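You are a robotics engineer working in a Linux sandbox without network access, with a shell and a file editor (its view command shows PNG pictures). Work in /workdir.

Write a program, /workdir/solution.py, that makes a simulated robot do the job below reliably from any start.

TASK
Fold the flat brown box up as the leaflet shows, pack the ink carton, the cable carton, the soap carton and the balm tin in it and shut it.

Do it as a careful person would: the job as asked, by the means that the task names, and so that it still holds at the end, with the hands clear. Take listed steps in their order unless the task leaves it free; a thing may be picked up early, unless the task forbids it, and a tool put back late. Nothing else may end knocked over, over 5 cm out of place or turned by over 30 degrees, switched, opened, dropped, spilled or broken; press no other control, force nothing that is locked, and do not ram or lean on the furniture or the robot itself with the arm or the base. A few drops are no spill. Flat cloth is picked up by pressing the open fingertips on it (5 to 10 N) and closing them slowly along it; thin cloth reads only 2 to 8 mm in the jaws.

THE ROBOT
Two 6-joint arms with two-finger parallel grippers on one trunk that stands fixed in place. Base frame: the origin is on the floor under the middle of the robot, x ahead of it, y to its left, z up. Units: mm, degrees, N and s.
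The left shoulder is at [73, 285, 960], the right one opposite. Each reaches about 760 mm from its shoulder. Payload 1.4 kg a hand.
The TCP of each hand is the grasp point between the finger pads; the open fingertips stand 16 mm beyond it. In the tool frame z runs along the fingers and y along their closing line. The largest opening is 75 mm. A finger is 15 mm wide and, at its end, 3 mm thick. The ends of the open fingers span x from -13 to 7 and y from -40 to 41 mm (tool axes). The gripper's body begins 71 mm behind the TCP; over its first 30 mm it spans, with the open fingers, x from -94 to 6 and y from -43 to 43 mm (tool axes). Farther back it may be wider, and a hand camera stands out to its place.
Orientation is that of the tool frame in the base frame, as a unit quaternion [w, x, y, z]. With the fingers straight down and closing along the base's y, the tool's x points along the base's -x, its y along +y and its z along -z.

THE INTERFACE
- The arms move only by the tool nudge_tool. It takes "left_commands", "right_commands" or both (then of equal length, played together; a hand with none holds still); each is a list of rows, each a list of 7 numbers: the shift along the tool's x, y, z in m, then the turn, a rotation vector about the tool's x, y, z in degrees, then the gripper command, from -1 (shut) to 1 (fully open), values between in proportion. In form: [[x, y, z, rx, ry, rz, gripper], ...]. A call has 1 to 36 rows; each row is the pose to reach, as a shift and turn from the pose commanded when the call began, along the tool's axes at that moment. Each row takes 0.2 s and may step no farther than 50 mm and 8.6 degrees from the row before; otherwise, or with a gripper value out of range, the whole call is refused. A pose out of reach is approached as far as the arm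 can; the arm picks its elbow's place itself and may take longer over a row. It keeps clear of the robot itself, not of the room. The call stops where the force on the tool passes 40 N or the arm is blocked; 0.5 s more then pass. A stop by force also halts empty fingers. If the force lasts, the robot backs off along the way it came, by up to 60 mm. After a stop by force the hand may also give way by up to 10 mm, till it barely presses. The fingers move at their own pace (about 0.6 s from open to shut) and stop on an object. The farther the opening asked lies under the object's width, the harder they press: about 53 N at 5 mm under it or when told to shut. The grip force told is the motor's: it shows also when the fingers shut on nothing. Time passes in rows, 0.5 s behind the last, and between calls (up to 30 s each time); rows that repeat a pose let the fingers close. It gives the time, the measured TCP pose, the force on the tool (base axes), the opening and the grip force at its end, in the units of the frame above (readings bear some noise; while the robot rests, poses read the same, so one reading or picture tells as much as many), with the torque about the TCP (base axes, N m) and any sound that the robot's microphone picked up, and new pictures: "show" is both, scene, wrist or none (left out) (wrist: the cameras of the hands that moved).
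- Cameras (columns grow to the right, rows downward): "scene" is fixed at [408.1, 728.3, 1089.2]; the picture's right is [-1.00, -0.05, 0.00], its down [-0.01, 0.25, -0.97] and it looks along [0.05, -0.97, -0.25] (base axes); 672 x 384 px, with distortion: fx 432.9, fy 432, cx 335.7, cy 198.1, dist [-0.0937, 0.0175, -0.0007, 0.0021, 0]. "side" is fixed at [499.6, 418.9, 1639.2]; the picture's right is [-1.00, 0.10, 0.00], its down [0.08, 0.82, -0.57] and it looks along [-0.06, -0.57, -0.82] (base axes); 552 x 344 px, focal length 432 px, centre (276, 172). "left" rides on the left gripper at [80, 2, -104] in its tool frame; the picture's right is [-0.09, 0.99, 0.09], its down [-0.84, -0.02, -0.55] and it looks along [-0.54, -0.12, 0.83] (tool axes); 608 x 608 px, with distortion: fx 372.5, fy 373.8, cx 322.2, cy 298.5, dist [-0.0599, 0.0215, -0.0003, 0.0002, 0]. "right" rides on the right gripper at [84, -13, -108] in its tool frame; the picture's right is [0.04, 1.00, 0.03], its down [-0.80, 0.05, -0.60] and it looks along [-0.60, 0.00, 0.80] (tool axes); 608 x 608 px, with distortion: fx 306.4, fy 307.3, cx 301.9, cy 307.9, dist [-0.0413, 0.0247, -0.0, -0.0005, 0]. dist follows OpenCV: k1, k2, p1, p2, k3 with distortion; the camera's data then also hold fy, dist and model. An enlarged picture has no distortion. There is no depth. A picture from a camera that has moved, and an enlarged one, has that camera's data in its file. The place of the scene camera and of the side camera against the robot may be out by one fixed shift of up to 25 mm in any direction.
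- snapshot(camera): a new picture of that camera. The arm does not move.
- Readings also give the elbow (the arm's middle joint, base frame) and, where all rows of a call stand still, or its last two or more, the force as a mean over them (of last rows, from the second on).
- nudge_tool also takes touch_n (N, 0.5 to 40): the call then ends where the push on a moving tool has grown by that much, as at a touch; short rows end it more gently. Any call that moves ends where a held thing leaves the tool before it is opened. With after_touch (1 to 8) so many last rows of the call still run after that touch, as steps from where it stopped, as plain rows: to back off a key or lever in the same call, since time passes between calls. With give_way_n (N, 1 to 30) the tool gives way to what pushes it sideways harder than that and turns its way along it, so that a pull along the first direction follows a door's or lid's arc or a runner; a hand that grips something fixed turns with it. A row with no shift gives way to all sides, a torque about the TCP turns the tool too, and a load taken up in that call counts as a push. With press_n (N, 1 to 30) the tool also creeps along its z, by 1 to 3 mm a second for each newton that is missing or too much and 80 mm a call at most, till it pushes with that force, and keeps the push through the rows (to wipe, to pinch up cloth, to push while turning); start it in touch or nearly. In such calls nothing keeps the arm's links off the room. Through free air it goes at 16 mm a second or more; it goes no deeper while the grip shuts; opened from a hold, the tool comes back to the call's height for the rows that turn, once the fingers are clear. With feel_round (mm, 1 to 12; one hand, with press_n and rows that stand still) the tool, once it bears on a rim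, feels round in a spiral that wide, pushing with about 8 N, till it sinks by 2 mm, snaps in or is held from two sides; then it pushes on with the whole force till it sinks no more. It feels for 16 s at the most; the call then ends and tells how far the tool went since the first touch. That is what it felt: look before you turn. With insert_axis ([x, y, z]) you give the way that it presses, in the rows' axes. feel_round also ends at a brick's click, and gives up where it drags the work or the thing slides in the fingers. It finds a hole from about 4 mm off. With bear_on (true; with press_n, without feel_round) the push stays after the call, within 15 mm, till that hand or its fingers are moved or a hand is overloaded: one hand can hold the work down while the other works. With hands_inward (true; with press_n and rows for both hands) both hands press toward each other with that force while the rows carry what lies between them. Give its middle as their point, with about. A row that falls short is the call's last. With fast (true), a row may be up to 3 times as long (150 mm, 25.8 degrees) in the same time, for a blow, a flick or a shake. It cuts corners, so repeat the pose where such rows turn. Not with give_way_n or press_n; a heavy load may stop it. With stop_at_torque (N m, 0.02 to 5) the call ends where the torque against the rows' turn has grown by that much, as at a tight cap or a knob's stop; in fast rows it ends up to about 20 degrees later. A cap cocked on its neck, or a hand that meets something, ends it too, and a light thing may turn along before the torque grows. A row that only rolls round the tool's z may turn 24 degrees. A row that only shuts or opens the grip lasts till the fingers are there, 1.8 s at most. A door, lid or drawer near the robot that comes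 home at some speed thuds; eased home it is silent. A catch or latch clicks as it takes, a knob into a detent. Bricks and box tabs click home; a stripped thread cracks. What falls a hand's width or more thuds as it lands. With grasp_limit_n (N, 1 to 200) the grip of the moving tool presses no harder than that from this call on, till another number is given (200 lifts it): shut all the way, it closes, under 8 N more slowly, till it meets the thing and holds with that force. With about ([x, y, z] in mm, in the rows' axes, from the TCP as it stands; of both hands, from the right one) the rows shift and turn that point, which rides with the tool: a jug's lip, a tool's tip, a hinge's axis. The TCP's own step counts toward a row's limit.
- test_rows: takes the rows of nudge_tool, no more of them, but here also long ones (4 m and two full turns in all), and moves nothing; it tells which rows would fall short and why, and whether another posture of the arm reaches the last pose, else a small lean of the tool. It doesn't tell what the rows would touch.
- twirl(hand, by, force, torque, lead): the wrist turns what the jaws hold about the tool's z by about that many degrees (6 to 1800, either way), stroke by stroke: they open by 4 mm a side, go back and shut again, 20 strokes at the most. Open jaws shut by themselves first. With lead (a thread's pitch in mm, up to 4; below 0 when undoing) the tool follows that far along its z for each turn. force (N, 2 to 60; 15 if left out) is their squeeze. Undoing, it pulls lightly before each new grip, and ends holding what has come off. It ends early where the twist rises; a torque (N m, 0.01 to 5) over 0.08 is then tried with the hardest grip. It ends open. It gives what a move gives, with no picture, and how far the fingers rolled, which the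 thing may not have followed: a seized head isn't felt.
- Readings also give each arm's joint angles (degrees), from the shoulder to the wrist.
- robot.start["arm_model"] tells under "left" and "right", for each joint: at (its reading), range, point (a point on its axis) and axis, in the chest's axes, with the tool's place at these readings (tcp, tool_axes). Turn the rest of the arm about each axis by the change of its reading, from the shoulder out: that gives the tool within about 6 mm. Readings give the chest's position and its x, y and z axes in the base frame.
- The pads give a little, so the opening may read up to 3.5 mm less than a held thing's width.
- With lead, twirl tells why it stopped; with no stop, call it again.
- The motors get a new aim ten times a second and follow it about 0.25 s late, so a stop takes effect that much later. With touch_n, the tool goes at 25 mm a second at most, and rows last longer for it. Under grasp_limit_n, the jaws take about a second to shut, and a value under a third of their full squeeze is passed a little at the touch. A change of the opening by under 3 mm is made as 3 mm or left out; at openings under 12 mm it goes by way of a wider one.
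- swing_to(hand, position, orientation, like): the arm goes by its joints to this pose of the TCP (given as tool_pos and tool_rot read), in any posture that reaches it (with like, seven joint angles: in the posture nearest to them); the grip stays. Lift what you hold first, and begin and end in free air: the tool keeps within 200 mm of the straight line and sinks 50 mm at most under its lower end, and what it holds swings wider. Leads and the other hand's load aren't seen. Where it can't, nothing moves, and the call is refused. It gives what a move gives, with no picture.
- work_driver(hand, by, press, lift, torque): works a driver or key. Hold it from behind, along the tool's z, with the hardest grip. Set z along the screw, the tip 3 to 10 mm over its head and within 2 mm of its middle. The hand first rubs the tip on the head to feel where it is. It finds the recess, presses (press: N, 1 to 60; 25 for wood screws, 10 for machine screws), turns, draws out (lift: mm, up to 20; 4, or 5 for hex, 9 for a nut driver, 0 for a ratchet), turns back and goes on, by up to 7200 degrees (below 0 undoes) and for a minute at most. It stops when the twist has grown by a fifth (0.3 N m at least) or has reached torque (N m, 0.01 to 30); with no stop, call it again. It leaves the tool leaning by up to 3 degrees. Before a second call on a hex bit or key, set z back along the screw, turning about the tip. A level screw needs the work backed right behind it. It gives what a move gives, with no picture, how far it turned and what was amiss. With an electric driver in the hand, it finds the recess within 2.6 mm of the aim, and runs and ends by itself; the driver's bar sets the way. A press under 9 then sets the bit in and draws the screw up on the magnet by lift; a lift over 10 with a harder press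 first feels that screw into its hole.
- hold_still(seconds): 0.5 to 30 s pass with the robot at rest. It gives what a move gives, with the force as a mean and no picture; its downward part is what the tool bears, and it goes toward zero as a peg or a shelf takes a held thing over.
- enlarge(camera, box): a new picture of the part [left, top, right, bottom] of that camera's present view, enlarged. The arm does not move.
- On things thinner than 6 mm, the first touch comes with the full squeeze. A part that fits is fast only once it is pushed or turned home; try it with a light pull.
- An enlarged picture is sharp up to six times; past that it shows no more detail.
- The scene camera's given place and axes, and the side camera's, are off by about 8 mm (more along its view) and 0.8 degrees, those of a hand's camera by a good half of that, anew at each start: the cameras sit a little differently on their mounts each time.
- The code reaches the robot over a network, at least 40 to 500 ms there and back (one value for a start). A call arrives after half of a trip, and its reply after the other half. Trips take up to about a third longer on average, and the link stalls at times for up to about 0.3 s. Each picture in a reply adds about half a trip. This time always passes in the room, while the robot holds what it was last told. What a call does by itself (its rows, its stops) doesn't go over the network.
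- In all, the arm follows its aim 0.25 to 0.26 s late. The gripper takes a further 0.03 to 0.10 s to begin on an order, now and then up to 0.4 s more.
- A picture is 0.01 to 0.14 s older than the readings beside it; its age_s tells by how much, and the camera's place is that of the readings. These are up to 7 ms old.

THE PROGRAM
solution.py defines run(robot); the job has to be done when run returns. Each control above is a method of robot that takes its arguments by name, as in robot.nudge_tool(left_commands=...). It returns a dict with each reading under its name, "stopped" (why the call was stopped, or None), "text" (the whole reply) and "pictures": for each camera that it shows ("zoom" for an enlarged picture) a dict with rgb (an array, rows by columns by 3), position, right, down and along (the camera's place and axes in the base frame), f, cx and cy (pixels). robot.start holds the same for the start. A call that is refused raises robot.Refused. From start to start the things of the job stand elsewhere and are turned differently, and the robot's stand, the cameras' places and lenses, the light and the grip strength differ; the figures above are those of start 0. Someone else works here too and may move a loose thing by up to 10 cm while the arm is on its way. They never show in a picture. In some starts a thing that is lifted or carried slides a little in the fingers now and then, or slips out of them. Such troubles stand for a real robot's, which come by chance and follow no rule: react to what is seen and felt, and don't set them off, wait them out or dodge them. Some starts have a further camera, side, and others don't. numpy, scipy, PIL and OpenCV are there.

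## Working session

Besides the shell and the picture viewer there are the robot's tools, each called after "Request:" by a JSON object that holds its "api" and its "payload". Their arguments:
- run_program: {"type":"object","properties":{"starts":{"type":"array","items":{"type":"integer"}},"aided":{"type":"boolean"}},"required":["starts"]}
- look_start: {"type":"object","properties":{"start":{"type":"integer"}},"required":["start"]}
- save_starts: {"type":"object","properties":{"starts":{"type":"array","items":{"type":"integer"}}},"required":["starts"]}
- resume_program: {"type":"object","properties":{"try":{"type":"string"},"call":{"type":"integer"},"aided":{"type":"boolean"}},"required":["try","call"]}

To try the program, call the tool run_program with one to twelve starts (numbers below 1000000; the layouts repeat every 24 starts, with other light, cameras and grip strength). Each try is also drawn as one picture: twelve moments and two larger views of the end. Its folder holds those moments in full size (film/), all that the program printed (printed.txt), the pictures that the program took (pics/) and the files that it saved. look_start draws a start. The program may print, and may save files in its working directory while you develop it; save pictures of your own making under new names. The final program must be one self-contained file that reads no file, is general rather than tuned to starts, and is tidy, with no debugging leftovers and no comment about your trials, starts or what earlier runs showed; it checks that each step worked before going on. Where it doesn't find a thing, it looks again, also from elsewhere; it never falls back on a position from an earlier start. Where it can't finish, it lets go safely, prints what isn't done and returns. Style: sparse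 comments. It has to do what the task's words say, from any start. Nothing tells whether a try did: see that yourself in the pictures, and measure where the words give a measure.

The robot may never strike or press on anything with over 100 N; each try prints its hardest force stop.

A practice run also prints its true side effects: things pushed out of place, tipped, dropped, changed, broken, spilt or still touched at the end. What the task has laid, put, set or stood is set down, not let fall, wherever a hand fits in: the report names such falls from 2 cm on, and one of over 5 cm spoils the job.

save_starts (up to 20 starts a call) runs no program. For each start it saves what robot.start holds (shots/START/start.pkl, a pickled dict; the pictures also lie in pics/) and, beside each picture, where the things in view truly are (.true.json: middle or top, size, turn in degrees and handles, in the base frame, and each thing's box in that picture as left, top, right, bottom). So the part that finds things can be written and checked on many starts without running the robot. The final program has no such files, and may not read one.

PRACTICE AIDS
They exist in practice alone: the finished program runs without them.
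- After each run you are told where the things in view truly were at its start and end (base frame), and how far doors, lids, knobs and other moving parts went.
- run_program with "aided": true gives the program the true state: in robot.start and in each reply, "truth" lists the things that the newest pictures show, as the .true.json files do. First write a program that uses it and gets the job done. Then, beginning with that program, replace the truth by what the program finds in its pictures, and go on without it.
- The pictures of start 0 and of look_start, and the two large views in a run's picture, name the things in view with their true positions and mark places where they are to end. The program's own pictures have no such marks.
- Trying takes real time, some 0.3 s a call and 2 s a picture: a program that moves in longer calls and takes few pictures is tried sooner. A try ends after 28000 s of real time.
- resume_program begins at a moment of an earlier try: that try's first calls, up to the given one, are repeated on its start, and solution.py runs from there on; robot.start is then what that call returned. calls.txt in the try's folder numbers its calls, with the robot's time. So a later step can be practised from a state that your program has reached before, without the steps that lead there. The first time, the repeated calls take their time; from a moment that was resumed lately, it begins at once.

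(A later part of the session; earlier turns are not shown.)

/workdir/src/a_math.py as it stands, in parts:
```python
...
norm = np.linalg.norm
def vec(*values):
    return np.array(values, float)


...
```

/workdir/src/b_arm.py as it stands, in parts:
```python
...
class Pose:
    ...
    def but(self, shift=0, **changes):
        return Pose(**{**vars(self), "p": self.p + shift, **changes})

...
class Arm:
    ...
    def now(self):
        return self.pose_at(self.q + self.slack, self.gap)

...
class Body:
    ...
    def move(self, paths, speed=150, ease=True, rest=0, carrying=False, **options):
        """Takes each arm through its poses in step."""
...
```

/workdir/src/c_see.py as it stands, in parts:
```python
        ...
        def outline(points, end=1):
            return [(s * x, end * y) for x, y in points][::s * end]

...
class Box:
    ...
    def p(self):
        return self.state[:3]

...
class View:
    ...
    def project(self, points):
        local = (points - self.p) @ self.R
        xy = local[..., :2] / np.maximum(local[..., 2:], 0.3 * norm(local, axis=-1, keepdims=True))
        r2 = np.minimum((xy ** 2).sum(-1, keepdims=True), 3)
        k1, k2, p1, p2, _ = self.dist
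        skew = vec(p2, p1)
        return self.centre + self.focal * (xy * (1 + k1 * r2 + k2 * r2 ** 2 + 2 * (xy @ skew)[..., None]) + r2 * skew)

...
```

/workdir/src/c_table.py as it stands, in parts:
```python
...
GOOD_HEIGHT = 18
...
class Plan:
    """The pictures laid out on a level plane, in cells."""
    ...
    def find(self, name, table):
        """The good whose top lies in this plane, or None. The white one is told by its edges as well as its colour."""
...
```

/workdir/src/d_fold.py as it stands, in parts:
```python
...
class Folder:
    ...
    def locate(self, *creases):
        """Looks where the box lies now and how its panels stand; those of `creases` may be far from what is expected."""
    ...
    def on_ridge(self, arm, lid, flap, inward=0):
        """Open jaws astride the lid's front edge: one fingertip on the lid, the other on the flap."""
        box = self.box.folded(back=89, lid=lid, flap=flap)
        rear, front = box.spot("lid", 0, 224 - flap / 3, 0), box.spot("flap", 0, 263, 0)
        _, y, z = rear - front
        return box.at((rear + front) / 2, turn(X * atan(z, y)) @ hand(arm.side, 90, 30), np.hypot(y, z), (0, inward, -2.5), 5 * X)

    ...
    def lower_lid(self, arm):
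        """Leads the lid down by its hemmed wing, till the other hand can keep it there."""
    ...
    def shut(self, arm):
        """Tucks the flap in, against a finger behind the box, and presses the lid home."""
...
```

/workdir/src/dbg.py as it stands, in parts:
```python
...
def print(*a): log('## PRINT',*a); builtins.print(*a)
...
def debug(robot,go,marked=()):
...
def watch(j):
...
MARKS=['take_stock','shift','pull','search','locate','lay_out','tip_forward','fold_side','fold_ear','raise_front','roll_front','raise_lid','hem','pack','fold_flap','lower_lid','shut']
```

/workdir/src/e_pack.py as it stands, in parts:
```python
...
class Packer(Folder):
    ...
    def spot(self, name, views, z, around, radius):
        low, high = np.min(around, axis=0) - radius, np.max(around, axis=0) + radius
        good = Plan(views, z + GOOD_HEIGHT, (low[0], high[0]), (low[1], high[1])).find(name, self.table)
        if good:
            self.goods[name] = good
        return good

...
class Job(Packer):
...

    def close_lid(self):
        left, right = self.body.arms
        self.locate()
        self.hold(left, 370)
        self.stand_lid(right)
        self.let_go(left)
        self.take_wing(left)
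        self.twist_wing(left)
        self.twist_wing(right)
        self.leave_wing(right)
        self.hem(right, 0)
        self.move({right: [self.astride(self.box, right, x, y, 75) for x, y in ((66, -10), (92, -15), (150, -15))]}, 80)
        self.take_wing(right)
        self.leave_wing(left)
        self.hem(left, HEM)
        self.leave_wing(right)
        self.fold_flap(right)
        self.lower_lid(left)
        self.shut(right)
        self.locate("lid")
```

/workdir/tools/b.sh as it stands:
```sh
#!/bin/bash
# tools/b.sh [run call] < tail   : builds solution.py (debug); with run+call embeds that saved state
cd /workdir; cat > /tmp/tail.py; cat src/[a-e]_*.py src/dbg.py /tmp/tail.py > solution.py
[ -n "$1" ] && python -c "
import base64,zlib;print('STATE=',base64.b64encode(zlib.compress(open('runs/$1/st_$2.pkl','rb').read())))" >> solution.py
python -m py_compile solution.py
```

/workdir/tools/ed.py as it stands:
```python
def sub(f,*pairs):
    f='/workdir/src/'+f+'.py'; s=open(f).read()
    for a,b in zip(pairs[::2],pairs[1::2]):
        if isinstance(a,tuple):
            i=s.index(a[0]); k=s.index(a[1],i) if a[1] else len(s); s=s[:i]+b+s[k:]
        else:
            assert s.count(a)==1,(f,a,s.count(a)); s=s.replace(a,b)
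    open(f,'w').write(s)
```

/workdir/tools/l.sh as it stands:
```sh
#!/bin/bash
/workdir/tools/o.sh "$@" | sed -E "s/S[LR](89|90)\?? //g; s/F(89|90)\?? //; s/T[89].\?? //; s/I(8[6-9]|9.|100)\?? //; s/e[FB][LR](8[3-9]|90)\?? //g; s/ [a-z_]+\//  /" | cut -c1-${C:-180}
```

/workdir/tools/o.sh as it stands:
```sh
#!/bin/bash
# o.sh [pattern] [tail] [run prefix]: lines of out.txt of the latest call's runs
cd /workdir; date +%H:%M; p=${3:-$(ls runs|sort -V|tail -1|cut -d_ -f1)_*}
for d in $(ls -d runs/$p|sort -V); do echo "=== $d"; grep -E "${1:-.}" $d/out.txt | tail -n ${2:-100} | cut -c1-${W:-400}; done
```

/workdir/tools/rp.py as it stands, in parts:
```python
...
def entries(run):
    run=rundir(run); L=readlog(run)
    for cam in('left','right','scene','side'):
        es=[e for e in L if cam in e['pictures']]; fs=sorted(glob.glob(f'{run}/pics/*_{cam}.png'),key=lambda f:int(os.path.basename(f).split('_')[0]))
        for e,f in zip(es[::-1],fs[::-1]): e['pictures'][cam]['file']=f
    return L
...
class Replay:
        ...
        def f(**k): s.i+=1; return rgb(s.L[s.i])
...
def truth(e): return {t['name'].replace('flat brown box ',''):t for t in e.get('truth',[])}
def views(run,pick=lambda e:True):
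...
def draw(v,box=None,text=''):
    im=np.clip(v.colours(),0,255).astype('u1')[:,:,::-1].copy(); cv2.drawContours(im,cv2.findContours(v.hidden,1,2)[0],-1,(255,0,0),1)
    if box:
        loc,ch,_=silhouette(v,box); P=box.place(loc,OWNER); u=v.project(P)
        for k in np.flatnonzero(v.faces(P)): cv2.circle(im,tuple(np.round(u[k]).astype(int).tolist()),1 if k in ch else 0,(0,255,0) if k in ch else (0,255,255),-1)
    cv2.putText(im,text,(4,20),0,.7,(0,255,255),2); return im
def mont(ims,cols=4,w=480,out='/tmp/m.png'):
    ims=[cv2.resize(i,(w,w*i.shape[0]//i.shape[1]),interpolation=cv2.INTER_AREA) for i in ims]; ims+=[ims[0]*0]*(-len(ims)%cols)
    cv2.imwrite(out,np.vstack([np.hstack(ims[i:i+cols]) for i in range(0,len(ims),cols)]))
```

```bash
cd /workdir && python - <<'E'
import sys; sys.path.insert(0,'tools')
from ed import sub
sub('d_fold','box.spot("lid", 0, 224 - flap / 3, 0), box.spot("flap", 0, 263, 0)','box.spot("lid", 0, 208, 0), box.spot("flap", 0, 265, 0)',
'''np.hypot(y, z), (0, inward, -2.5), 5 * X)''','''np.hypot(y, z),
                      (0, inward, -2.3 - inward / 6), 5 * X)''',
'"lid", 0, 198, 0)','"lid", 0, 205, 0)','53, -down * Z, (5, -26 *','50, -down * Z, (5, -25 *',
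('        self.move({arm: self.on_ridge(arm, 62, 110, 7.5)','        self.move({arm: [self.on_ridge(arm, 77, 102'),
'''        for force in (5, 6, 7, 8):
            self.move({arm: self.on_ridge(arm, 63, 106, force), stop: behind.but(push=(0.5 - force) * inward)}, 40)
            if (arm.astray - stop.astray) @ inward > 8.5:
                break
        self.move({arm: self.on_ridge(arm, 70, 106, force)}, 40)
        self.move({arm: self.on_ridge(arm, 77, 106, force - 0.5)}, 40)
''',
'if arm.now.p[2] < arm.goal.p[2]:','if arm.astray[2] < 0:',
'if norm(arm.now.p - arm.goal.p) > 25:','if norm(arm.astray) > 25:',
'if arm.now.p[2] > arm.goal.p[2] + 6:','if arm.astray[2] > 6:')
sub('b_arm','''    @property
    def load(''','''    @property
    def astray(self):
        return self.now.p - self.goal.p

    @property
    def load(''')
E
tools/b.sh 055_start5 349 <<'E'
def go(j,b,l,r):
    watch(j); j.lower_lid(l); j.shut(r); j.locate('lid')
def run(robot): debug(robot,go,MARKS)
E
```

```text
(no output)
```

Request:
{"api": "resume_program", "payload": {"try": "055_start5", "call": 349, "aided": true}}

```text
start 5: the program ran to its end; ended at 913 s after 20 calls; force stops 0; side effects: none; picture: runs/057_start5/film.png
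truly, at the start (base frame, mm): flat brown box middle [379.0, -51.0, 746.0], turned -128.0 degrees; ink carton middle [263.0, 143.0, 753.0], turned 43.0 degrees; flat brown box inside top [381.0, -52.0, 747.0], turned -128.0 degrees; cable carton middle [367.0, 119.0, 756.0], turned 63.0 degrees; soap carton middle [306.0, -299.0, 753.0], turned -161.0 degrees; balm tin middle [418.0, -337.0, 753.0], turned -82.0 degrees; flat brown box wall top middle [284.0, 23.0, 746.0], turned to -0.0 degrees (shut 90.0, open 0.0); flat brown box inner wall middle [262.0, 40.0, 746.0], turned to -0.0 degrees (shut 90.0, open 0.0); flat brown box front wall middle [307.0, 5.0, 746.0], turned to -0.0 degrees (shut 90.0, open 0.0); flat brown box right back ear middle [378.0, -203.0, 746.0], turned to 0.0 degrees (shut 90.0, open 0.0); flat brown box right side middle [305.0, -147.0, 746.0], turned to 0.0 degrees (shut 90.0, open 0.0); flat brown box left front ear middle [380.0, 102.0, 746.0], turned to -0.0 degrees (shut 90.0, open 0.0); flat brown box right front ear middle [232.0, -91.0, 746.0], turned to -0.0 degrees (shut 90.0, open 0.0); flat brown box right lid wing middle [455.0, -249.0, 746.0], turned to 0.0 degrees (shut 90.0, open 0.0); flat brown box left side middle [454.0, 46.0, 746.0], turned to -0.0 degrees (shut 90.0, open 0.0); flat brown box back wall middle [452.0, -107.0, 746.0], turned to -0.0 degrees (shut 90.0, open 0.0)
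truly, at the end (base frame, mm): flat brown box middle [372.0, 3.0, 746.0], turned -88.0 degrees; soap carton middle [380.0, -36.0, 774.0], turned -88.0 degrees; flat brown box left side middle [369.0, 99.0, 771.0], turned to 89.5 degrees (shut 90.0, open 0.0); flat brown box right side middle [376.0, -94.0, 771.0], turned to 89.5 degrees (shut 90.0, open 0.0); flat brown box right lid wing middle [380.0, -89.0, 776.0], turned to 91.3 degrees (shut 90.0, open 0.0); flat brown box left lid wing middle [374.0, 92.0, 776.0], turned to 98.2 degrees (shut 90.0, open 0.0); flat brown box right front ear middle [311.0, -67.0, 771.0], turned to 89.6 degrees (shut 90.0, open 0.0); flat brown box left front ear middle [306.0, 68.0, 771.0], turned to 89.6 degrees (shut 90.0, open 0.0); flat brown box wall top middle [309.0, 0.0, 796.0], turned to 80.6 degrees (shut 90.0, open 0.0); flat brown box right back ear middle [438.0, -64.0, 771.0], turned to 89.5 degrees (shut 90.0, open 0.0); flat brown box inner wall middle [313.0, 0.0, 772.0], turned to 98.5 degrees (shut 90.0, open 0.0); flat brown box lid flap middle [317.0, 1.0, 772.0], turned to 86.0 degrees (shut 90.0, open 0.0); flat brown box front wall middle [305.0, 0.0, 771.0], turned to 89.5 degrees (shut 90.0, open 0.0); flat brown box lid middle [379.0, 3.0, 794.0], turned to 93.7 degrees (shut 90.0, open 0.0); flat brown box back wall middle [440.0, 5.0, 771.0], turned to 87.6 degrees (shut 90.0, open 0.0); hub cover middle [588.0, 264.0, 757.0], turned 77.0 degrees
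truly, parts that move: flat brown box wall top turns from 90 (shut) to 0 (open) degrees: -0 at the start, -0 to 80.6 on the way, 80.6 at the end; flat brown box inner wall turns from 90 (shut) to 0 (open) degrees: -0 at the start, -0 to 98.6 on the way, 98.5 at the end; flat brown box front wall turns from 90 (shut) to 0 (open) degrees: -0 at the start, -0 to 89.5 on the way, 89.5 at the end; flat brown box right back ear turns from 90 (shut) to 0 (open) degrees: 0 at the start, 0 to 89.5 on the way, 89.5 at the end; flat brown box right side turns from 90 (shut) to 0 (open) degrees: 0 at the start, 0 to 89.5 on the way, 89.5 at the end; flat brown box left front ear turns from 90 (shut) to 0 (open) degrees: -0 at the start, -0 to 89.6 on the way, 89.6 at the end; flat brown box right front ear turns from 90 (shut) to 0 (open) degrees: -0 at the start, -0 to 89.6 on the way, 89.6 at the end; flat brown box right lid wing turns from 90 (shut) to 0 (open) degrees: 0 at the start, 0 to 93.3 on the way, 91.3 at the end
```

```bash
cd /workdir && C=170 tools/l.sh '^(35[5-9]|36|## [>EMb])' 70 | sed -E 's/close_lid//'
```

```text
13:08
===  057_start5
355 lower_lid R -4,-22,122 d 0,3,0 f -1,-1,-3 g51 | 365,2,746,-89,0 B78 L58 fl61 wL162 wR92
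356 lower_lid L -140,13,82 d 0,2,0 f -1,-1,1 g58 | 365,3,746,-89,0 B79 L58 fl61 wL106 wR92
357 shut L -136,101,89 d 0,0,0 f 0,0,0 g0 R -4,-29,105 d 1,5,1 f -1,0,-3 g51 | 365,3,746,-89,0 B82 L62 fl77 wL100 wR91
358 shut L 4,76,40 d 0,1,0 f -1,0,1 g0 | 365,3,746,-89,0 B83 L62 fl77 wL100 wR91
359 shut L 0,68,38 d -3,-8,-2 f 0,-3,2 g0 R 0,-28,92 d 5,3,-1 f 0,4,-2 g38 | 369,3,746,-88,0 B85 L70 fl102 wL99 wR91
360 shut R 0,-34,80 d 5,1,-1 f -1,5,-3 g38 | 369,3,746,-88,0 B86 L76 fl101 wL99 wR91
361 shut R 1,-39,63 d 5,-1,-5 f 4,-1,8 g38 | 369,3,746,-88,0 B87 L84 fl97 wL99 wR91
362 shut L 4,76,41 d 0,0,1 f 0,0,0 g0 R -1,-41,74 d 3,3,-2 f 0,-1,0 g49 | 372,3,746,-88,0 B86 L82 fl93 wL99 wR91
363 shut R -1,-44,55 d 4,2,-3 f 1,0,1 g49 | 372,3,746,-88,0 B88 L93 fl86 wR91
364 shut L 3,94,39 d 0,-1,0 f 0,0,1 g0 R -1,-44,55 d 4,2,-3 f 1,0,1 g49 | 372,3,746,-88,0 B88 L94 fl86 wR91
365 shut R -3,-45,78 d 1,1,0 f 0,0,0 g49 | 372,3,746,-88,0 B88 L94 fl86 wL98 wR91
366  rise L 3,94,155 d 0,-1,0 f 0,0,1 g0 R -4,-45,155 d 1,1,0 f 0,0,0 g49 | 372,3,746,-88,0 B88 L94 fl86 wL98 wR91
367  travel L -190,-69,154 d 0,1,-1 f -3,-1,3 g0 R 190,-69,154 d 0,1,-1 f 1,0,1 g0 | 372,3,746,-88,0 fl86 wL98 wR91
## box 365,-1,745,-88 err [-0.8 -1.   0.   0. ] sup 0.81 SL95/90 eBL80/89 eBR80/90 T56/81 I112/98 wL93/98
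```

```bash
cd /workdir && sed -n 141,361p src/c_see.py
```

```text
        self.focal = vec(picture["f"], picture.get("fy", picture["f"]))
        self.centre, self.dist = vec(picture["cx"], picture["cy"]), picture.get("dist", np.zeros(5))
        p, R = arm.reading
        self.seat = R.T @ (picture["position"] - p) - TIP, R.T @ np.c_[picture["right"], picture["down"], picture["along"]]
        self.locate()
        self.hidden = np.zeros(self.raw.shape[:2], np.uint8)
        for part in hand_parts(arm.now)[:4] + arm_parts(other):
            if self.faces(part).any():
                hull = cv2.convexHull(self.project(part).astype(np.int32))
                margin = 5 * self.focal[0] / norm(part - self.p, axis=1).mean() + 3
                cv2.fillConvexPoly(self.hidden, hull, 1)
                cv2.polylines(self.hidden, [hull], True, 1, int(2 * margin))

    def locate(self):
        hand = self.arm.pose_at(self.q)
        self.p = hand.p + hand.R @ (self.seat[0] + self.arm.mount[:3])
        self.R = hand.R @ turn(self.arm.mount[3:]) @ self.seat[1]

    def faces(self, points):
        rays = points - self.p
        return rays @ self.R[:, 2] > 0.5 * norm(rays, axis=-1)

    def project(self, points):
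        local = (points - self.p) @ self.R
        xy = local[..., :2] / np.maximum(local[..., 2:], 0.3 * norm(local, axis=-1, keepdims=True))
        r2 = np.minimum((xy ** 2).sum(-1, keepdims=True), 3)
        k1, k2, p1, p2, _ = self.dist
        skew = vec(p2, p1)
        return self.centre + self.focal * (xy * (1 + k1 * r2 + k2 * r2 ** 2 + 2 * (xy @ skew)[..., None]) + r2 * skew)

    def sees(self, points):
        return self.faces(points) & (sample(1 - self.hidden, self.project(points)) > 0)

    def colours(self):
        """The picture, balanced so that the table is grey."""
        return cv2.GaussianBlur(self.raw.astype(np.float32), (0, 0), 0.8) * self.arm.gains.astype(np.float32)

    def votes(self):
        return (2.0 * is_card(self.colours()) - 1) * (1 - self.hidden)


def sample(image, pixels):
    found = cv2.remap(image, pixels.astype(np.float32).reshape(len(pixels), -1, 2), None, cv2.INTER_LINEAR)
    return found.reshape(pixels.shape[:-1] + image.shape[2:])


def grid(xs, ys, z, step):
    x, y = np.meshgrid(np.arange(*xs, step), np.arange(*ys, step))
    return np.stack([x, y, np.full(x.shape, z)], -1).astype(float)


def is_card(colours):
    r, g, b = np.moveaxis(np.log(colours + 3), -1, 0)
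    return (r - b > 0.33) & (r - b < 1.2) & (g - b > 0.33 * (r - b)) & (g - b < 0.8 * (r - b))


def balance(arm, views, z):
    table = grid((300, 680), (-240, 420), z, 4)
    pixels = np.vstack([sample(cv2.blur(view.raw, (3, 3)), view.project(table))[view.sees(table)] for view in views]) + 1.0
    warmth = np.log(pixels[:, 0] / pixels[:, 2])
    pixels = pixels[warmth < np.percentile(warmth, 15) + 0.25]
    arm.gains = 128 / np.median(pixels[pixels.sum(1) > np.median(pixels.sum(1))], axis=0)


def find_edges(view, feature, points, outward, along, radius, least=2.0):
    """Looks across projected edges for the place where `feature` ends; gives pixels, normals and which were found."""
    pixels = view.project(points)
    normals = (view.project(points + along) - pixels) @ [[0, -1], [1, 0]]
    normals /= norm(normals, axis=1, keepdims=True) + 1e-9
    normals *= np.sign(((view.project(points + outward) - pixels) * normals).sum(1, keepdims=True))
    steps = np.arange(-radius - 4, radius + 4.5)
    lines = pixels[:, None] + steps[:, None] * normals[:, None]
    values = sample(feature, lines)
    fall = -gaussian_filter1d(values, 1.0, axis=1, order=1)
    usable = gaussian_filter1d(sample(1.0 - view.hidden, lines), 1.5, axis=1, mode="constant") > 0.98
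    usable &= np.roll(values, -2, 1) < 0.6 * np.roll(values, 3, 1)
    best = (fall * usable * np.exp(-0.35 * (steps / radius) ** 2)).argmax(1).clip(1, len(steps) - 2)
    before, peak, after = (fall[range(len(best)), best + k] for k in (-1, 0, 1))
    shift = steps[best] + np.clip((before - after) / (2 * (before - 2 * peak + after) - 1e-6), -1, 1)
    return pixels + shift[:, None] * normals, normals, (peak > least) & usable[range(len(best)), best]


def silhouette(view, box):
    """Edge points on the faces turned to the camera, and the numbers of those that stand against the background."""
    points, outward, up = (box.place(EDGE + shift, OWNER) for shift in (0, OUTWARD, Z))
    local = EDGE + np.outer(((view.p - points) * (up - points)).sum(1) > 0, CARD * Z)
    outward, points = outward - points, box.place(local, OWNER)
    pixels, covered = view.project(points), np.zeros_like(view.hidden)
    for k in range(len(LOOPS)):
        cv2.fillPoly(covered, [(pixels[LOOP == k] * 8).astype(np.int32)], int(not 0 < k <= len(SLOTS)), shift=3)
    away = view.project(points + outward) - pixels
    beyond = pixels + 2.5 * away / (norm(away, axis=1, keepdims=True) + 1e-9)
    return local, np.flatnonzero(view.sees(points) & (sample(covered, beyond) == 0)), covered


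def descend(errors, state, prior, spread, scale):
    """Robust Gauss-Newton steps on the entries that have a spread; gives the state and its information."""
    free = np.flatnonzero(spread)
    state = state.copy()
    for _ in range(2):
        now = errors(state)
        slopes = np.array([errors(state + 0.05 * step) - now for step in np.eye(len(state))[free]]).T / 0.05
        change = np.zeros(len(free))
        for _ in range(6):
            weights = 1 / (scale ** 2 + (now + slopes @ change) ** 2) / 4
            information = slopes.T * weights @ slopes + np.diag(spread[free] ** -2.0)
            change = -np.linalg.solve(information, slopes.T @ (weights * now) + (state - prior)[free] / spread[free] ** 2)
        state[free] += change
    return state, information


def fit_box(views, box, spread, radii=(20, 10, 5, 3)):
    """The box near `box` whose outline matches the pictures, with how much of each panel's outline was found."""
    features = [view.colours() @ np.float32([1, 0, -1]) for view in views]
    fitted = Box(box.state)
    for radius in radii:
        matches, shown = [], np.zeros(len(NAMES))
        for view, feature in zip(views, features):
            local, chosen, _ = silhouette(view, fitted)
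            if len(chosen):
                local, owners, out = local[chosen], OWNER[chosen], OUTWARD[chosen]
                points, outward, along = (fitted.place(local + shift, owners) for shift in (0, out, np.cross(Z, out)))
                pixels, normals, found = find_edges(view, feature, points, outward - points, along - points, radius)
                matches.append((view, local[found], owners[found], pixels[found], normals[found]))
                shown += np.bincount(owners, minlength=len(NAMES))

        def errors(state):
            return np.concatenate([[]] + [((view.project(Box(state).place(local, owners)) - pixels) * normals).sum(1)
                                          for view, local, owners, pixels, normals in matches])

        fitted.state, fitted.information = descend(errors, fitted.state, box.state, spread.state, max(radius / 5, 0.7))
    owners = np.concatenate([[]] + [match[2] for match in matches]).astype(int)
    fitted.shown = shown
    fitted.found = np.bincount(owners[abs(errors(fitted.state)) < 1 + len(views) / 2], minlength=len(NAMES))
    fitted.support = fitted.found.sum() / (shown.sum() + 10)
    return fitted


def guess_box(views, box, yaws):
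    """For each yaw, the place where the box covers most that is brown; the best first."""
    step, half, z = 4, 90, box.p[2]
    table = grid((-240, 1040), (-760, 760), z, step)
    seen = [view.sees(table) for view in views]
    votes = [sample(view.votes, view.project(table)) * mask / (sum(seen) + 0.5) for view, mask in zip(views, seen)]
    layers = list(zip(views, votes)) if box.state[6:].any() else [(views[0], sum(votes))]
    guesses = []
    for yaw in yaws:
        guess, scores = Box((*box.p, 0, 0, yaw, *box.state[6:])), 0
        for view, layer in layers:
            shape = np.zeros((2 * half + 1, 2 * half + 1), np.float32)
            for outline in guess.outlines():
                shadow = view.p + (outline - view.p) * (view.p[2] - z) / np.maximum(view.p[2] - outline[:, 2:], 20)
                cv2.fillPoly(shape, [np.round((shadow - box.p)[:, :2] / step + half).astype(np.int32)], 1)
            scores = scores + cv2.matchTemplate(np.float32(layer), shape, cv2.TM_CCORR)
        _, score, _, (column, row) = cv2.minMaxLoc(scores)
        guess.state[:3] = table[row + half, column + half]
        guesses.append((score, guess))
    return [guess for _, guess in sorted(guesses, key=lambda option: -option[0])]


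def overlap(views, box):
    """The brown pixels that the box would cover, less the others."""
    total = 0
    for view in views:
        covered = np.zeros_like(view.hidden)
        for outline in box.outlines():
            cv2.fillPoly(covered, [view.project(outline).astype(np.int32)], 1)
        total += view.votes[covered > 0].sum()
    return total


def scan_crease(views, box, name):
    """The box with that crease at the angle which explains the pictures best."""
    options = [Box(box.state) for _ in range(34)]
    for option, angle in zip(options, range(-4, 132, 4)):
        option[name] = angle
    return max(options, key=lambda option: overlap(views, option) - 4 * abs(option[name] - box[name]))


def sight_blank(views, box, radii):
    """Where each picture by itself puts the flat blank, for those that show it well."""
    fits = [(view, fit_box([view], box, Box((25, 25, 15, 3, 3, 5)), radii)) for view in views]
    return [(view, fit) for view, fit in fits if fit.support > 0.55 and fit.found.sum() > 60]


def calibrate(arms, rounds):
    """Finds the joint, base and camera offsets with which all sightings of each round agree; gives the last box."""
    spread = np.tile(vec(0.7, 0.7, 0.7, 3, 3, 3, 10, 10, 5, 4, 4, 4, 0.4, 0.4, 0.4), 2)
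    wobble = np.diag(vec(0.6, 0.6, 0.6, 0.15, 0.15, 0.15) ** 2)
    start = np.concatenate([np.r_[arm.offsets, arm.base, arm.mount] for arm in arms] + [[rounds[0][0].z]] +
                           [sightings[0].flat for sightings in rounds])

    def errors(x):
        for arm, values in zip(arms, x[:30].reshape(2, 15)):
            arm.offsets, arm.base, arm.mount = values[:6], values[6:9], values[9:]
        out = [x[:30] / spread]
        for sightings, (px, py, yaw) in zip(rounds, x[31:].reshape(-1, 3)):
            for seen in sightings:
                view = seen.view
                view.locate()
                twist = np.degrees(cv2.Rodrigues(view.R @ seen.R @ turn(-Z * yaw))[0].ravel())
                out.append(seen.weight @ np.r_[view.p + view.R @ seen.p - (px, py, x[30]), twist])
        return np.concatenate(out)

    for seen in itertools.chain(*rounds):
        seen.weight = np.linalg.inv(np.linalg.cholesky(seen.covariance + wobble))
    x = least_squares(errors, start, loss="soft_l1", max_nfev=15).x
    x = least_squares(errors, x, loss="cauchy", f_scale=2.5, max_nfev=15).x
    errors(x)
    return Box((x[-3], x[-2], x[30], 0, 0, x[-1]))


class Sighting:
    """The blank's pose in the axes of the camera that saw it."""

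    def __init__(self, view, fit):
        self.view, self.p, self.R = view, view.R.T @ (fit.p - view.p), view.R.T @ fit.R
        self.z, self.flat, self.covariance = fit.p[2], fit.state[[0, 1, 5]], np.linalg.inv(fit.information)
```

```bash
cd /workdir && grep -E '^## (good|EXC|box|[0-9]+ .*(pull|search))' runs/052_start0/out.txt | tail -14 | cut -c1-130
```

```text
## box 426,-12,740,-94 err [ 0.9 -0.1  0.   0.5] sup 0.88 
## box 426,-11,740,-94 err [ 1.  -0.2  0.   0.5] sup 0.85 
## box 426,-10,740,-94 err [ 1.4 -0.4  0.   0.7] sup 0.73 T41/53 I79/63
## box 427,-10,740,-94 err [ 2.1 -0.4  0.   0.6] sup 0.86 T46/53 I73/63
## box 425,-9,740,-94 err [0.8 0.6 0.  0.8] sup 0.88 T94/82 I88/98
## box 359,-5,740,-92 err [1.5 0.  0.  0.4] sup 0.84 T91/81 I88/98 wR0/14
## good cable carton 341,300,740 err -80,-101,0,11 tilt 0  inbox -408,49,7
## good cable carton 308,222,740 err -112,-179,0,-90 tilt 0  inbox -408,49,7
## good cable carton 353,299,740 err -67,-102,0,-4 tilt 0  inbox -408,49,7
## good cable carton 306,242,740 err -114,-159,0,-89 tilt 0  inbox -408,49,7
## good cable carton 352,315,740 err -68,-86,0,-5 tilt 0  inbox -408,49,7
## good cable carton 311,243,740 err -110,-159,0,88 tilt 0  inbox -408,49,7
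## good cable carton 355,315,740 err -66,-86,0,-7 tilt 0  inbox -408,49,7
## EXC <run_path>.Failed: the cable carton could not be packed [('go', 1696), ('pack', 1518)]
```

```bash
cd /workdir && sed -n '/^class Good/,$p' src/c_table.py; grep -n -A8 'box 359,-5' runs/052_start0/out.txt | cut -c1-130;  grep -E '^## good cable' runs/052_start0/out.txt | head -3; cat tools/rp.py
```

```text
class Good:
    """p is the middle of its underside; yaw is the direction of its width."""

    def __init__(self, name, p, yaw, scale=1.0):
        self.name, self.p, self.yaw, self.scale = name, vec(*p), yaw, scale
        self.width, self.length = scale * vec(*GOODS[name])
        self.round = self.width == self.length

    def outline(self):
        ring = np.arange(0, 360, 15)
        shape = np.c_[cos(ring), sin(ring), 0 * ring] if self.round else block((-1, 1), (-1, 1), [0])[[0, 1, 3, 2]]
        return self.p + shape * (self.width / 2, self.length / 2, 0) @ turn(Z * self.yaw).T


class Plan:
    """The pictures laid out on a level plane, in cells."""

    def __init__(self, views, z, xs=(100, 800), ys=(-560, 620)):
        self.points = grid(xs, ys, z, CELL)
        self.views = views
        self.seen = [view.sees(self.points) for view in views]
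        self.colours = [sample(view.colours(), view.project(self.points)) for view in views]

    def cells(self, points):
        return np.round((points - self.points[0, 0])[..., :2] / CELL).astype(np.int32)

    def index(self, points):
        columns, rows = self.cells(points).T
        return rows.clip(0, self.points.shape[0] - 1), columns.clip(0, self.points.shape[1] - 1)

    def fill(self, *outlines):
        mask = np.zeros(self.points.shape[:2], np.uint8)
        for outline in outlines:
            cv2.fillPoly(mask, [self.cells(outline)], 1)
        return mask

    def vote(self, layers):
        """The mean over the pictures, in which steep views count more."""
        weights = [seen * ((view.p - self.points)[..., 2] / norm(view.p - self.points, axis=-1)) ** 4
                   for view, seen in zip(self.views, self.seen)]
        return (sum(w * layer for w, layer in zip(weights, layers)) / (sum(weights) + 0.01)).astype(np.float32)

    def slopes(self):
        """The way in which the pictures get whiter at each cell; of full length at a sharp edge."""
        layers = []
        for colours, seen in zip(self.colours, self.seen):
            slope = np.array(np.gradient(cv2.GaussianBlur(closed(np.log(colours.min(-1) + 6), 14), (0, 0), 0.7))[::-1])
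            size = norm(slope, axis=0)
            layers.append(slope * size / (size ** 2 + 0.03 ** 2) * cv2.erode(np.uint8(seen), disc(6)))
        return np.dstack(self.vote(layers))

    def find(self, name, table):
        """The good whose top lies in this plane, or None. The white one is told by its edges as well as its colour."""
        masks = [looks_like(name, colours) for colours in self.colours]
        votes, half, guesses = self.vote(masks), 32, []
        slopes = self.slopes() if name == WHITE else None
        for yaw in range(0, 180, 6):
            inside = self.fill(Good(name, self.points[half, half], yaw, 0.97).outline())[:2 * half + 1, :2 * half + 1]
            band = cv2.dilate(inside, disc(30)) - cv2.dilate(inside, disc(10))
            scores = matched(votes, inside / inside.sum() - 1.5 * band / band.sum())
            if name == WHITE:
                rim = np.gradient(np.float32(inside))[::-1]
                scores = 0.3 * scores + 0.7 * sum(matched(slopes[..., k], rim[k]) for k in (0, 1)) / norm(rim, axis=0).sum()
            _, score, _, (column, row) = cv2.minMaxLoc(scores * (table.inset(self.points) > -15))
            guesses.append((score, *self.points[row, column], yaw))
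        score, x, y, z, yaw = max(guesses)
        self.score = score
        if score < 0.4:
            return None
        guess = Good(name, (x, y, z), yaw)
        x, y, yaw, scale = self.fit_rim(guess, slopes) if name == WHITE else self.fit_hull(guess, masks)
        return Good(name, (x, y, z - GOOD_HEIGHT), yaw, scale)

    def fit_rim(self, guess, slopes):
        points, outward = dotted([tuple(p[:2]) for p in Good(guess.name, (0, 0, 0), 0).outline()[::-1]])
        slopes = cv2.GaussianBlur(slopes, (0, 0), 0.8)

        def errors(state):
            R = turn(Z * state[2])
            cells = ((state[3] * points @ R.T - self.points[0, 0])[:, :2] + state[:2]) / CELL
            found = [map_coordinates(slopes[..., k], cells.T[::-1], order=1) for k in (0, 1)]
            return np.r_[1 + (found * (R @ outward.T)[:2]).sum(0), (state[3] - 1) * 10]

        return least_squares(errors, (*guess.p[:2], guess.yaw, 1), x_scale=(1, 1, 2, 0.03), max_nfev=30).x

    def fit_hull(self, guess, masks):
        ring, z = np.arange(0, 360, 15), guess.p[2]
        ways, reaches = np.c_[cos(ring), sin(ring), 0 * ring].T, []
        inside = self.fill(guess.outline())
        for view, mask, seen in zip(self.views, masks, self.seen):
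            if seen[inside > 0].all() and mask[inside > 0].mean() > 0.6:
                reaches.append((view.p, (self.points[mask * cv2.dilate(inside, disc(50)) > 0] @ ways).max(0) + CELL / 2))

        def errors(state):
            top, out = Good(guess.name, (*state[:2], z), state[2], state[3]).outline(), [[(state[3] - 1) * 30]]
            for eye, reach in reaches:
                foot = eye + (top - eye) * (eye[2] - z) / (eye[2] - z + GOOD_HEIGHT)
                out.append(((np.vstack([top, foot]) @ ways).max(0) - reach) * unit(eye - top[0])[2] ** 2)
            return np.concatenate(out)

        fits = [least_squares(errors, (*guess.p[:2], guess.yaw + a, 1), loss="cauchy", x_scale=(1, 1, 2, 0.03)) for a in (0, 60, 120)]
        return min(fits, key=lambda fit: fit.cost).x


class Table(Plan):
    """Its near and right edge, and where things stand on it."""

    def __init__(self, views, box):
        super().__init__(views, box.p[2])
        things, slopes = [], []
        for colours, seen in zip(self.colours, self.seen):
            logs = np.log(colours + 6)
            level = cv2.GaussianBlur(logs[..., 1], (0, 0), 1)
            dark = cv2.morphologyEx(opened(level, 58), cv2.MORPH_CLOSE, np.ones((71, 71))) - level > 0.45
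            things.append((np.ptp(logs, axis=-1) > 0.25) | dark | (level - opened(level, 30) > 0.25))
            slopes.append(np.clip(np.gradient(level), -0.05, 0.05) * cv2.erode(np.uint8(seen & ~is_card(colours)), disc(14)))
        self.taken = np.uint8(self.vote(things) > 0.5)
        self.edges = [self.edge(self.vote([slope[k] for slope in slopes]), heading, box.p) for k, heading in ((1, 0), (0, 90))]

    def edge(self, rise, heading, inside):
        """Inward normal and offset of the first sharp line beyond which the pictures are darker."""
        lines = []
        for angle in np.arange(heading - 15, heading + 15, 0.5):
            normal = vec(cos(angle), sin(angle), 0)
            beyond = np.int32((inside - self.points) @ normal / CELL)
            near = (beyond > 0) & (beyond < 250) & (abs((self.points - inside) @ np.cross(Z, normal)) < 330)
            sums = np.bincount(beyond[near], rise[near], 250)
            lines += [(sums[k] - max(sums[k - 6], 0), k, angle) for k in range(50, 250)]
        strong = [line for least in [0.55 * max(lines)[0]] for line in lines if line[0] >= least]
        first = min(k for _, k, _ in strong)
        _, k, angle = max(line for line in strong if line[1] < first + 8)
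        normal = vec(cos(angle), sin(angle), 0)
        return normal, inside @ normal - CELL * k

    def inset(self, points):
        return np.minimum(*[points @ normal - offset for normal, offset in self.edges])

    def forget(self, outlines):
        """Leaves only the things that are no part of the job."""
        self.taken = opened(self.taken * (1 - cv2.dilate(self.fill(*outlines), disc(50))) * (self.inset(self.points) > 25), 12)
        self.views = self.seen = self.colours = []


292:## box 359,-5,740,-92 err [1.5 0.  0.  0.4] sup 0.84 T91/81 I88/98 wR0/14
293-310 reach/travel L -366,-20,158 d -1,-1,-2 f 1,0,0 g73 R 338,-76,191 d -1,-1,0 f 0,0,0 g40 | 358,0,742,-92,0 SL89 SR89 eFL90 e
294-311 shift/reach L -368,-20,76 d -2,-1,-4 f 1,-1,7 g73 | 358,0,742,-92,0 SL89 SR89 eFL90 eFR90 eBL84 eBR84 T81 wR14
295-313 shift/shift L -372,4,30 d -5,-3,-3 f 1,0,8 g73 | 358,0,742,-92,0 SL89 SR89 eFL90 eFR90 eBL84 eBR84 wR14
296-## 314 722s shift(cable carton) | 358,0,742,-92,0 SL89 SR89 eFL90 eFR90 eBL84 eBR84 F90? T81? I98? B38? L20? wR14
297-## good cable carton 341,300,740 err -80,-101,0,11 tilt 0  inbox -408,49,7
298-315 reach/rise L -368,6,158 d -1,-1,-3 f 1,0,4 g73 | 358,0,742,-92,0 SL89 SR89 eFL90 eFR90 eBL84 eBR84 T81 wR14
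299-316 reach/travel L -299,-57,158 d -2,-1,-2 f 1,0,-1 g73 R 338,-76,191 d -1,-1,1 f 0,0,0 g40 | 358,0,742,-92,0 SL89 SR89 eFL90 
300-317 shift/reach L -300,-59,76 d -2,-3,-4 f 2,-1,13 g73 | 358,0,742,-92,0 SL89 SR89 eFL90 eFR90 eBL84 F90 T81 I98 wR14
## good cable carton 380,361,740 err -2,1,0,0 tilt 0  inbox 474,236,7
## good cable carton 341,300,740 err -80,-101,0,11 tilt 0  inbox -408,49,7
## good cable carton 308,222,740 err -112,-179,0,-90 tilt 0  inbox -408,49,7
"""offline: G=prog(); views(run) gives (entry,job,View) for each picture, with the program's state at that time"""
import sys,os,glob,pickle,cv2,numpy as np,json
sys.path.insert(0,'/workdir/tools'); from lg import readlog
exec(''.join(open(f).read() for f in sorted(glob.glob('/workdir/src/[a-e]_*.py'))+['/workdir/src/dbg.py'])); print=log=builtins.print
def rundir(n): return sorted(glob.glob(f'/workdir/runs/{n}'))[0]
def entries(run):
    run=rundir(run); L=readlog(run)
    for cam in('left','right','scene','side'):
        es=[e for e in L if cam in e['pictures']]; fs=sorted(glob.glob(f'{run}/pics/*_{cam}.png'),key=lambda f:int(os.path.basename(f).split('_')[0]))
        for e,f in zip(es[::-1],fs[::-1]): e['pictures'][cam]['file']=f
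    return L
def rgb(e):
    e=dict(e); e['pictures']={k:{**p,'rgb':cv2.imread(p['file'])[:,:,::-1].copy()} for k,p in e['pictures'].items() if 'file' in p}; return e
class Replay:
    Refused=Exception
    def __init__(s,run,n=0): s.L=[e for e in entries(run) if e['n']>=n]; s.start=[e for e in entries(run) if e['n']<=max(n,s.L[0]['n']) and 'left_tool_pos' in e][-1]; s.i=0
    def __getattr__(s,name):
        def f(**k): s.i+=1; return rgb(s.L[s.i])
        return f
def truth(e): return {t['name'].replace('flat brown box ',''):t for t in e.get('truth',[])}
def views(run,pick=lambda e:True):
    L=entries(run); R=Replay.__new__(Replay); R.start=[e for e in L if 'left_tool_pos' in e][0]
    for e in L:
        if 'state' in e and pick(e):
            b=Body(R); j=Job(b)
            for a,d in zip(b.arms,e['state']['arms']): vars(a).update(thaw(d,b))
            vars(j).update(thaw(e['state']['job'],b))
            for a in b.arms:
                if a.name in e['pictures']: yield e,j,View(rgb(e)['pictures'][a.name],a,b.other(a))
def draw(v,box=None,text=''):
    im=np.clip(v.colours(),0,255).astype('u1')[:,:,::-1].copy(); cv2.drawContours(im,cv2.findContours(v.hidden,1,2)[0],-1,(255,0,0),1)
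    if box:
        loc,ch,_=silhouette(v,box); P=box.place(loc,OWNER); u=v.project(P)
        for k in np.flatnonzero(v.faces(P)): cv2.circle(im,tuple(np.round(u[k]).astype(int).tolist()),1 if k in ch else 0,(0,255,0) if k in ch else (0,255,255),-1)
    cv2.putText(im,text,(4,20),0,.7,(0,255,255),2); return im
def mont(ims,cols=4,w=480,out='/tmp/m.png'):
    ims=[cv2.resize(i,(w,w*i.shape[0]//i.shape[1]),interpolation=cv2.INTER_AREA) for i in ims]; ims+=[ims[0]*0]*(-len(ims)%cols)
    cv2.imwrite(out,np.vstack([np.hstack(ims[i:i+cols]) for i in range(0,len(ims),cols)]))
```

```bash
cd /workdir && grep -E '^## good cable' runs/052_start0/out.txt | head -3 | cut -c1-100; python - <<'E'
import sys; sys.path.insert(0,'tools')
from rp import *
last=None
for e in entries('052_start0'):
    t=truth(e).get('cable carton')
    if t and (last is None or norm(vec(*t['centre'])-last)>4): print(e['n'],e['tag'],t['centre'],t['yaw']); last=vec(*t['centre'])
ims=[]
for e,j,v in views('052_start0',lambda e:310<e['n']<320):
    g=j.goods['cable carton']; P=Plan([v],g.p[2]+GOOD_HEIGHT,(g.p[0]-120,g.p[0]+120),(g.p[1]-120,g.p[1]+120)); f=P.find('cable carton',j.table)
    print(e['n'],g.p,f and f.p,P.score); im=draw(v)
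    if f: cv2.polylines(im,[v.project(f.outline()+GOOD_HEIGHT*Z).astype(np.int32)],True,(0,0,255),2)
    ims.append(im)
mont(ims,3,380)
E
```

```text
## good cable carton 380,361,740 err -2,1,0,0 tilt 0  inbox 474,236,7
## good cable carton 341,300,740 err -80,-101,0,11 tilt 0  inbox -408,49,7
## good cable carton 308,222,740 err -112,-179,0,-90 tilt 0  inbox -408,49,7
0 start [472.0, 96.0, 749.0] 160.0
45 shift/carry [383.0, 365.0, 784.0] -90.0
46 shift/carry [381.0, 366.0, 751.0] -89.0
313 shift/shift [421.0, 406.0, 749.0] -89.0
312 [380.  361.2 739.9] [378.8 361.9 739.9] 0.8013454079627991
314 [378.8 361.9 739.9] [339.4 299.9 739.9] 0.4474651515483856
318 [340.6 300.1 739.9] [308.5 222.2 739.9] 0.425720751285553
```

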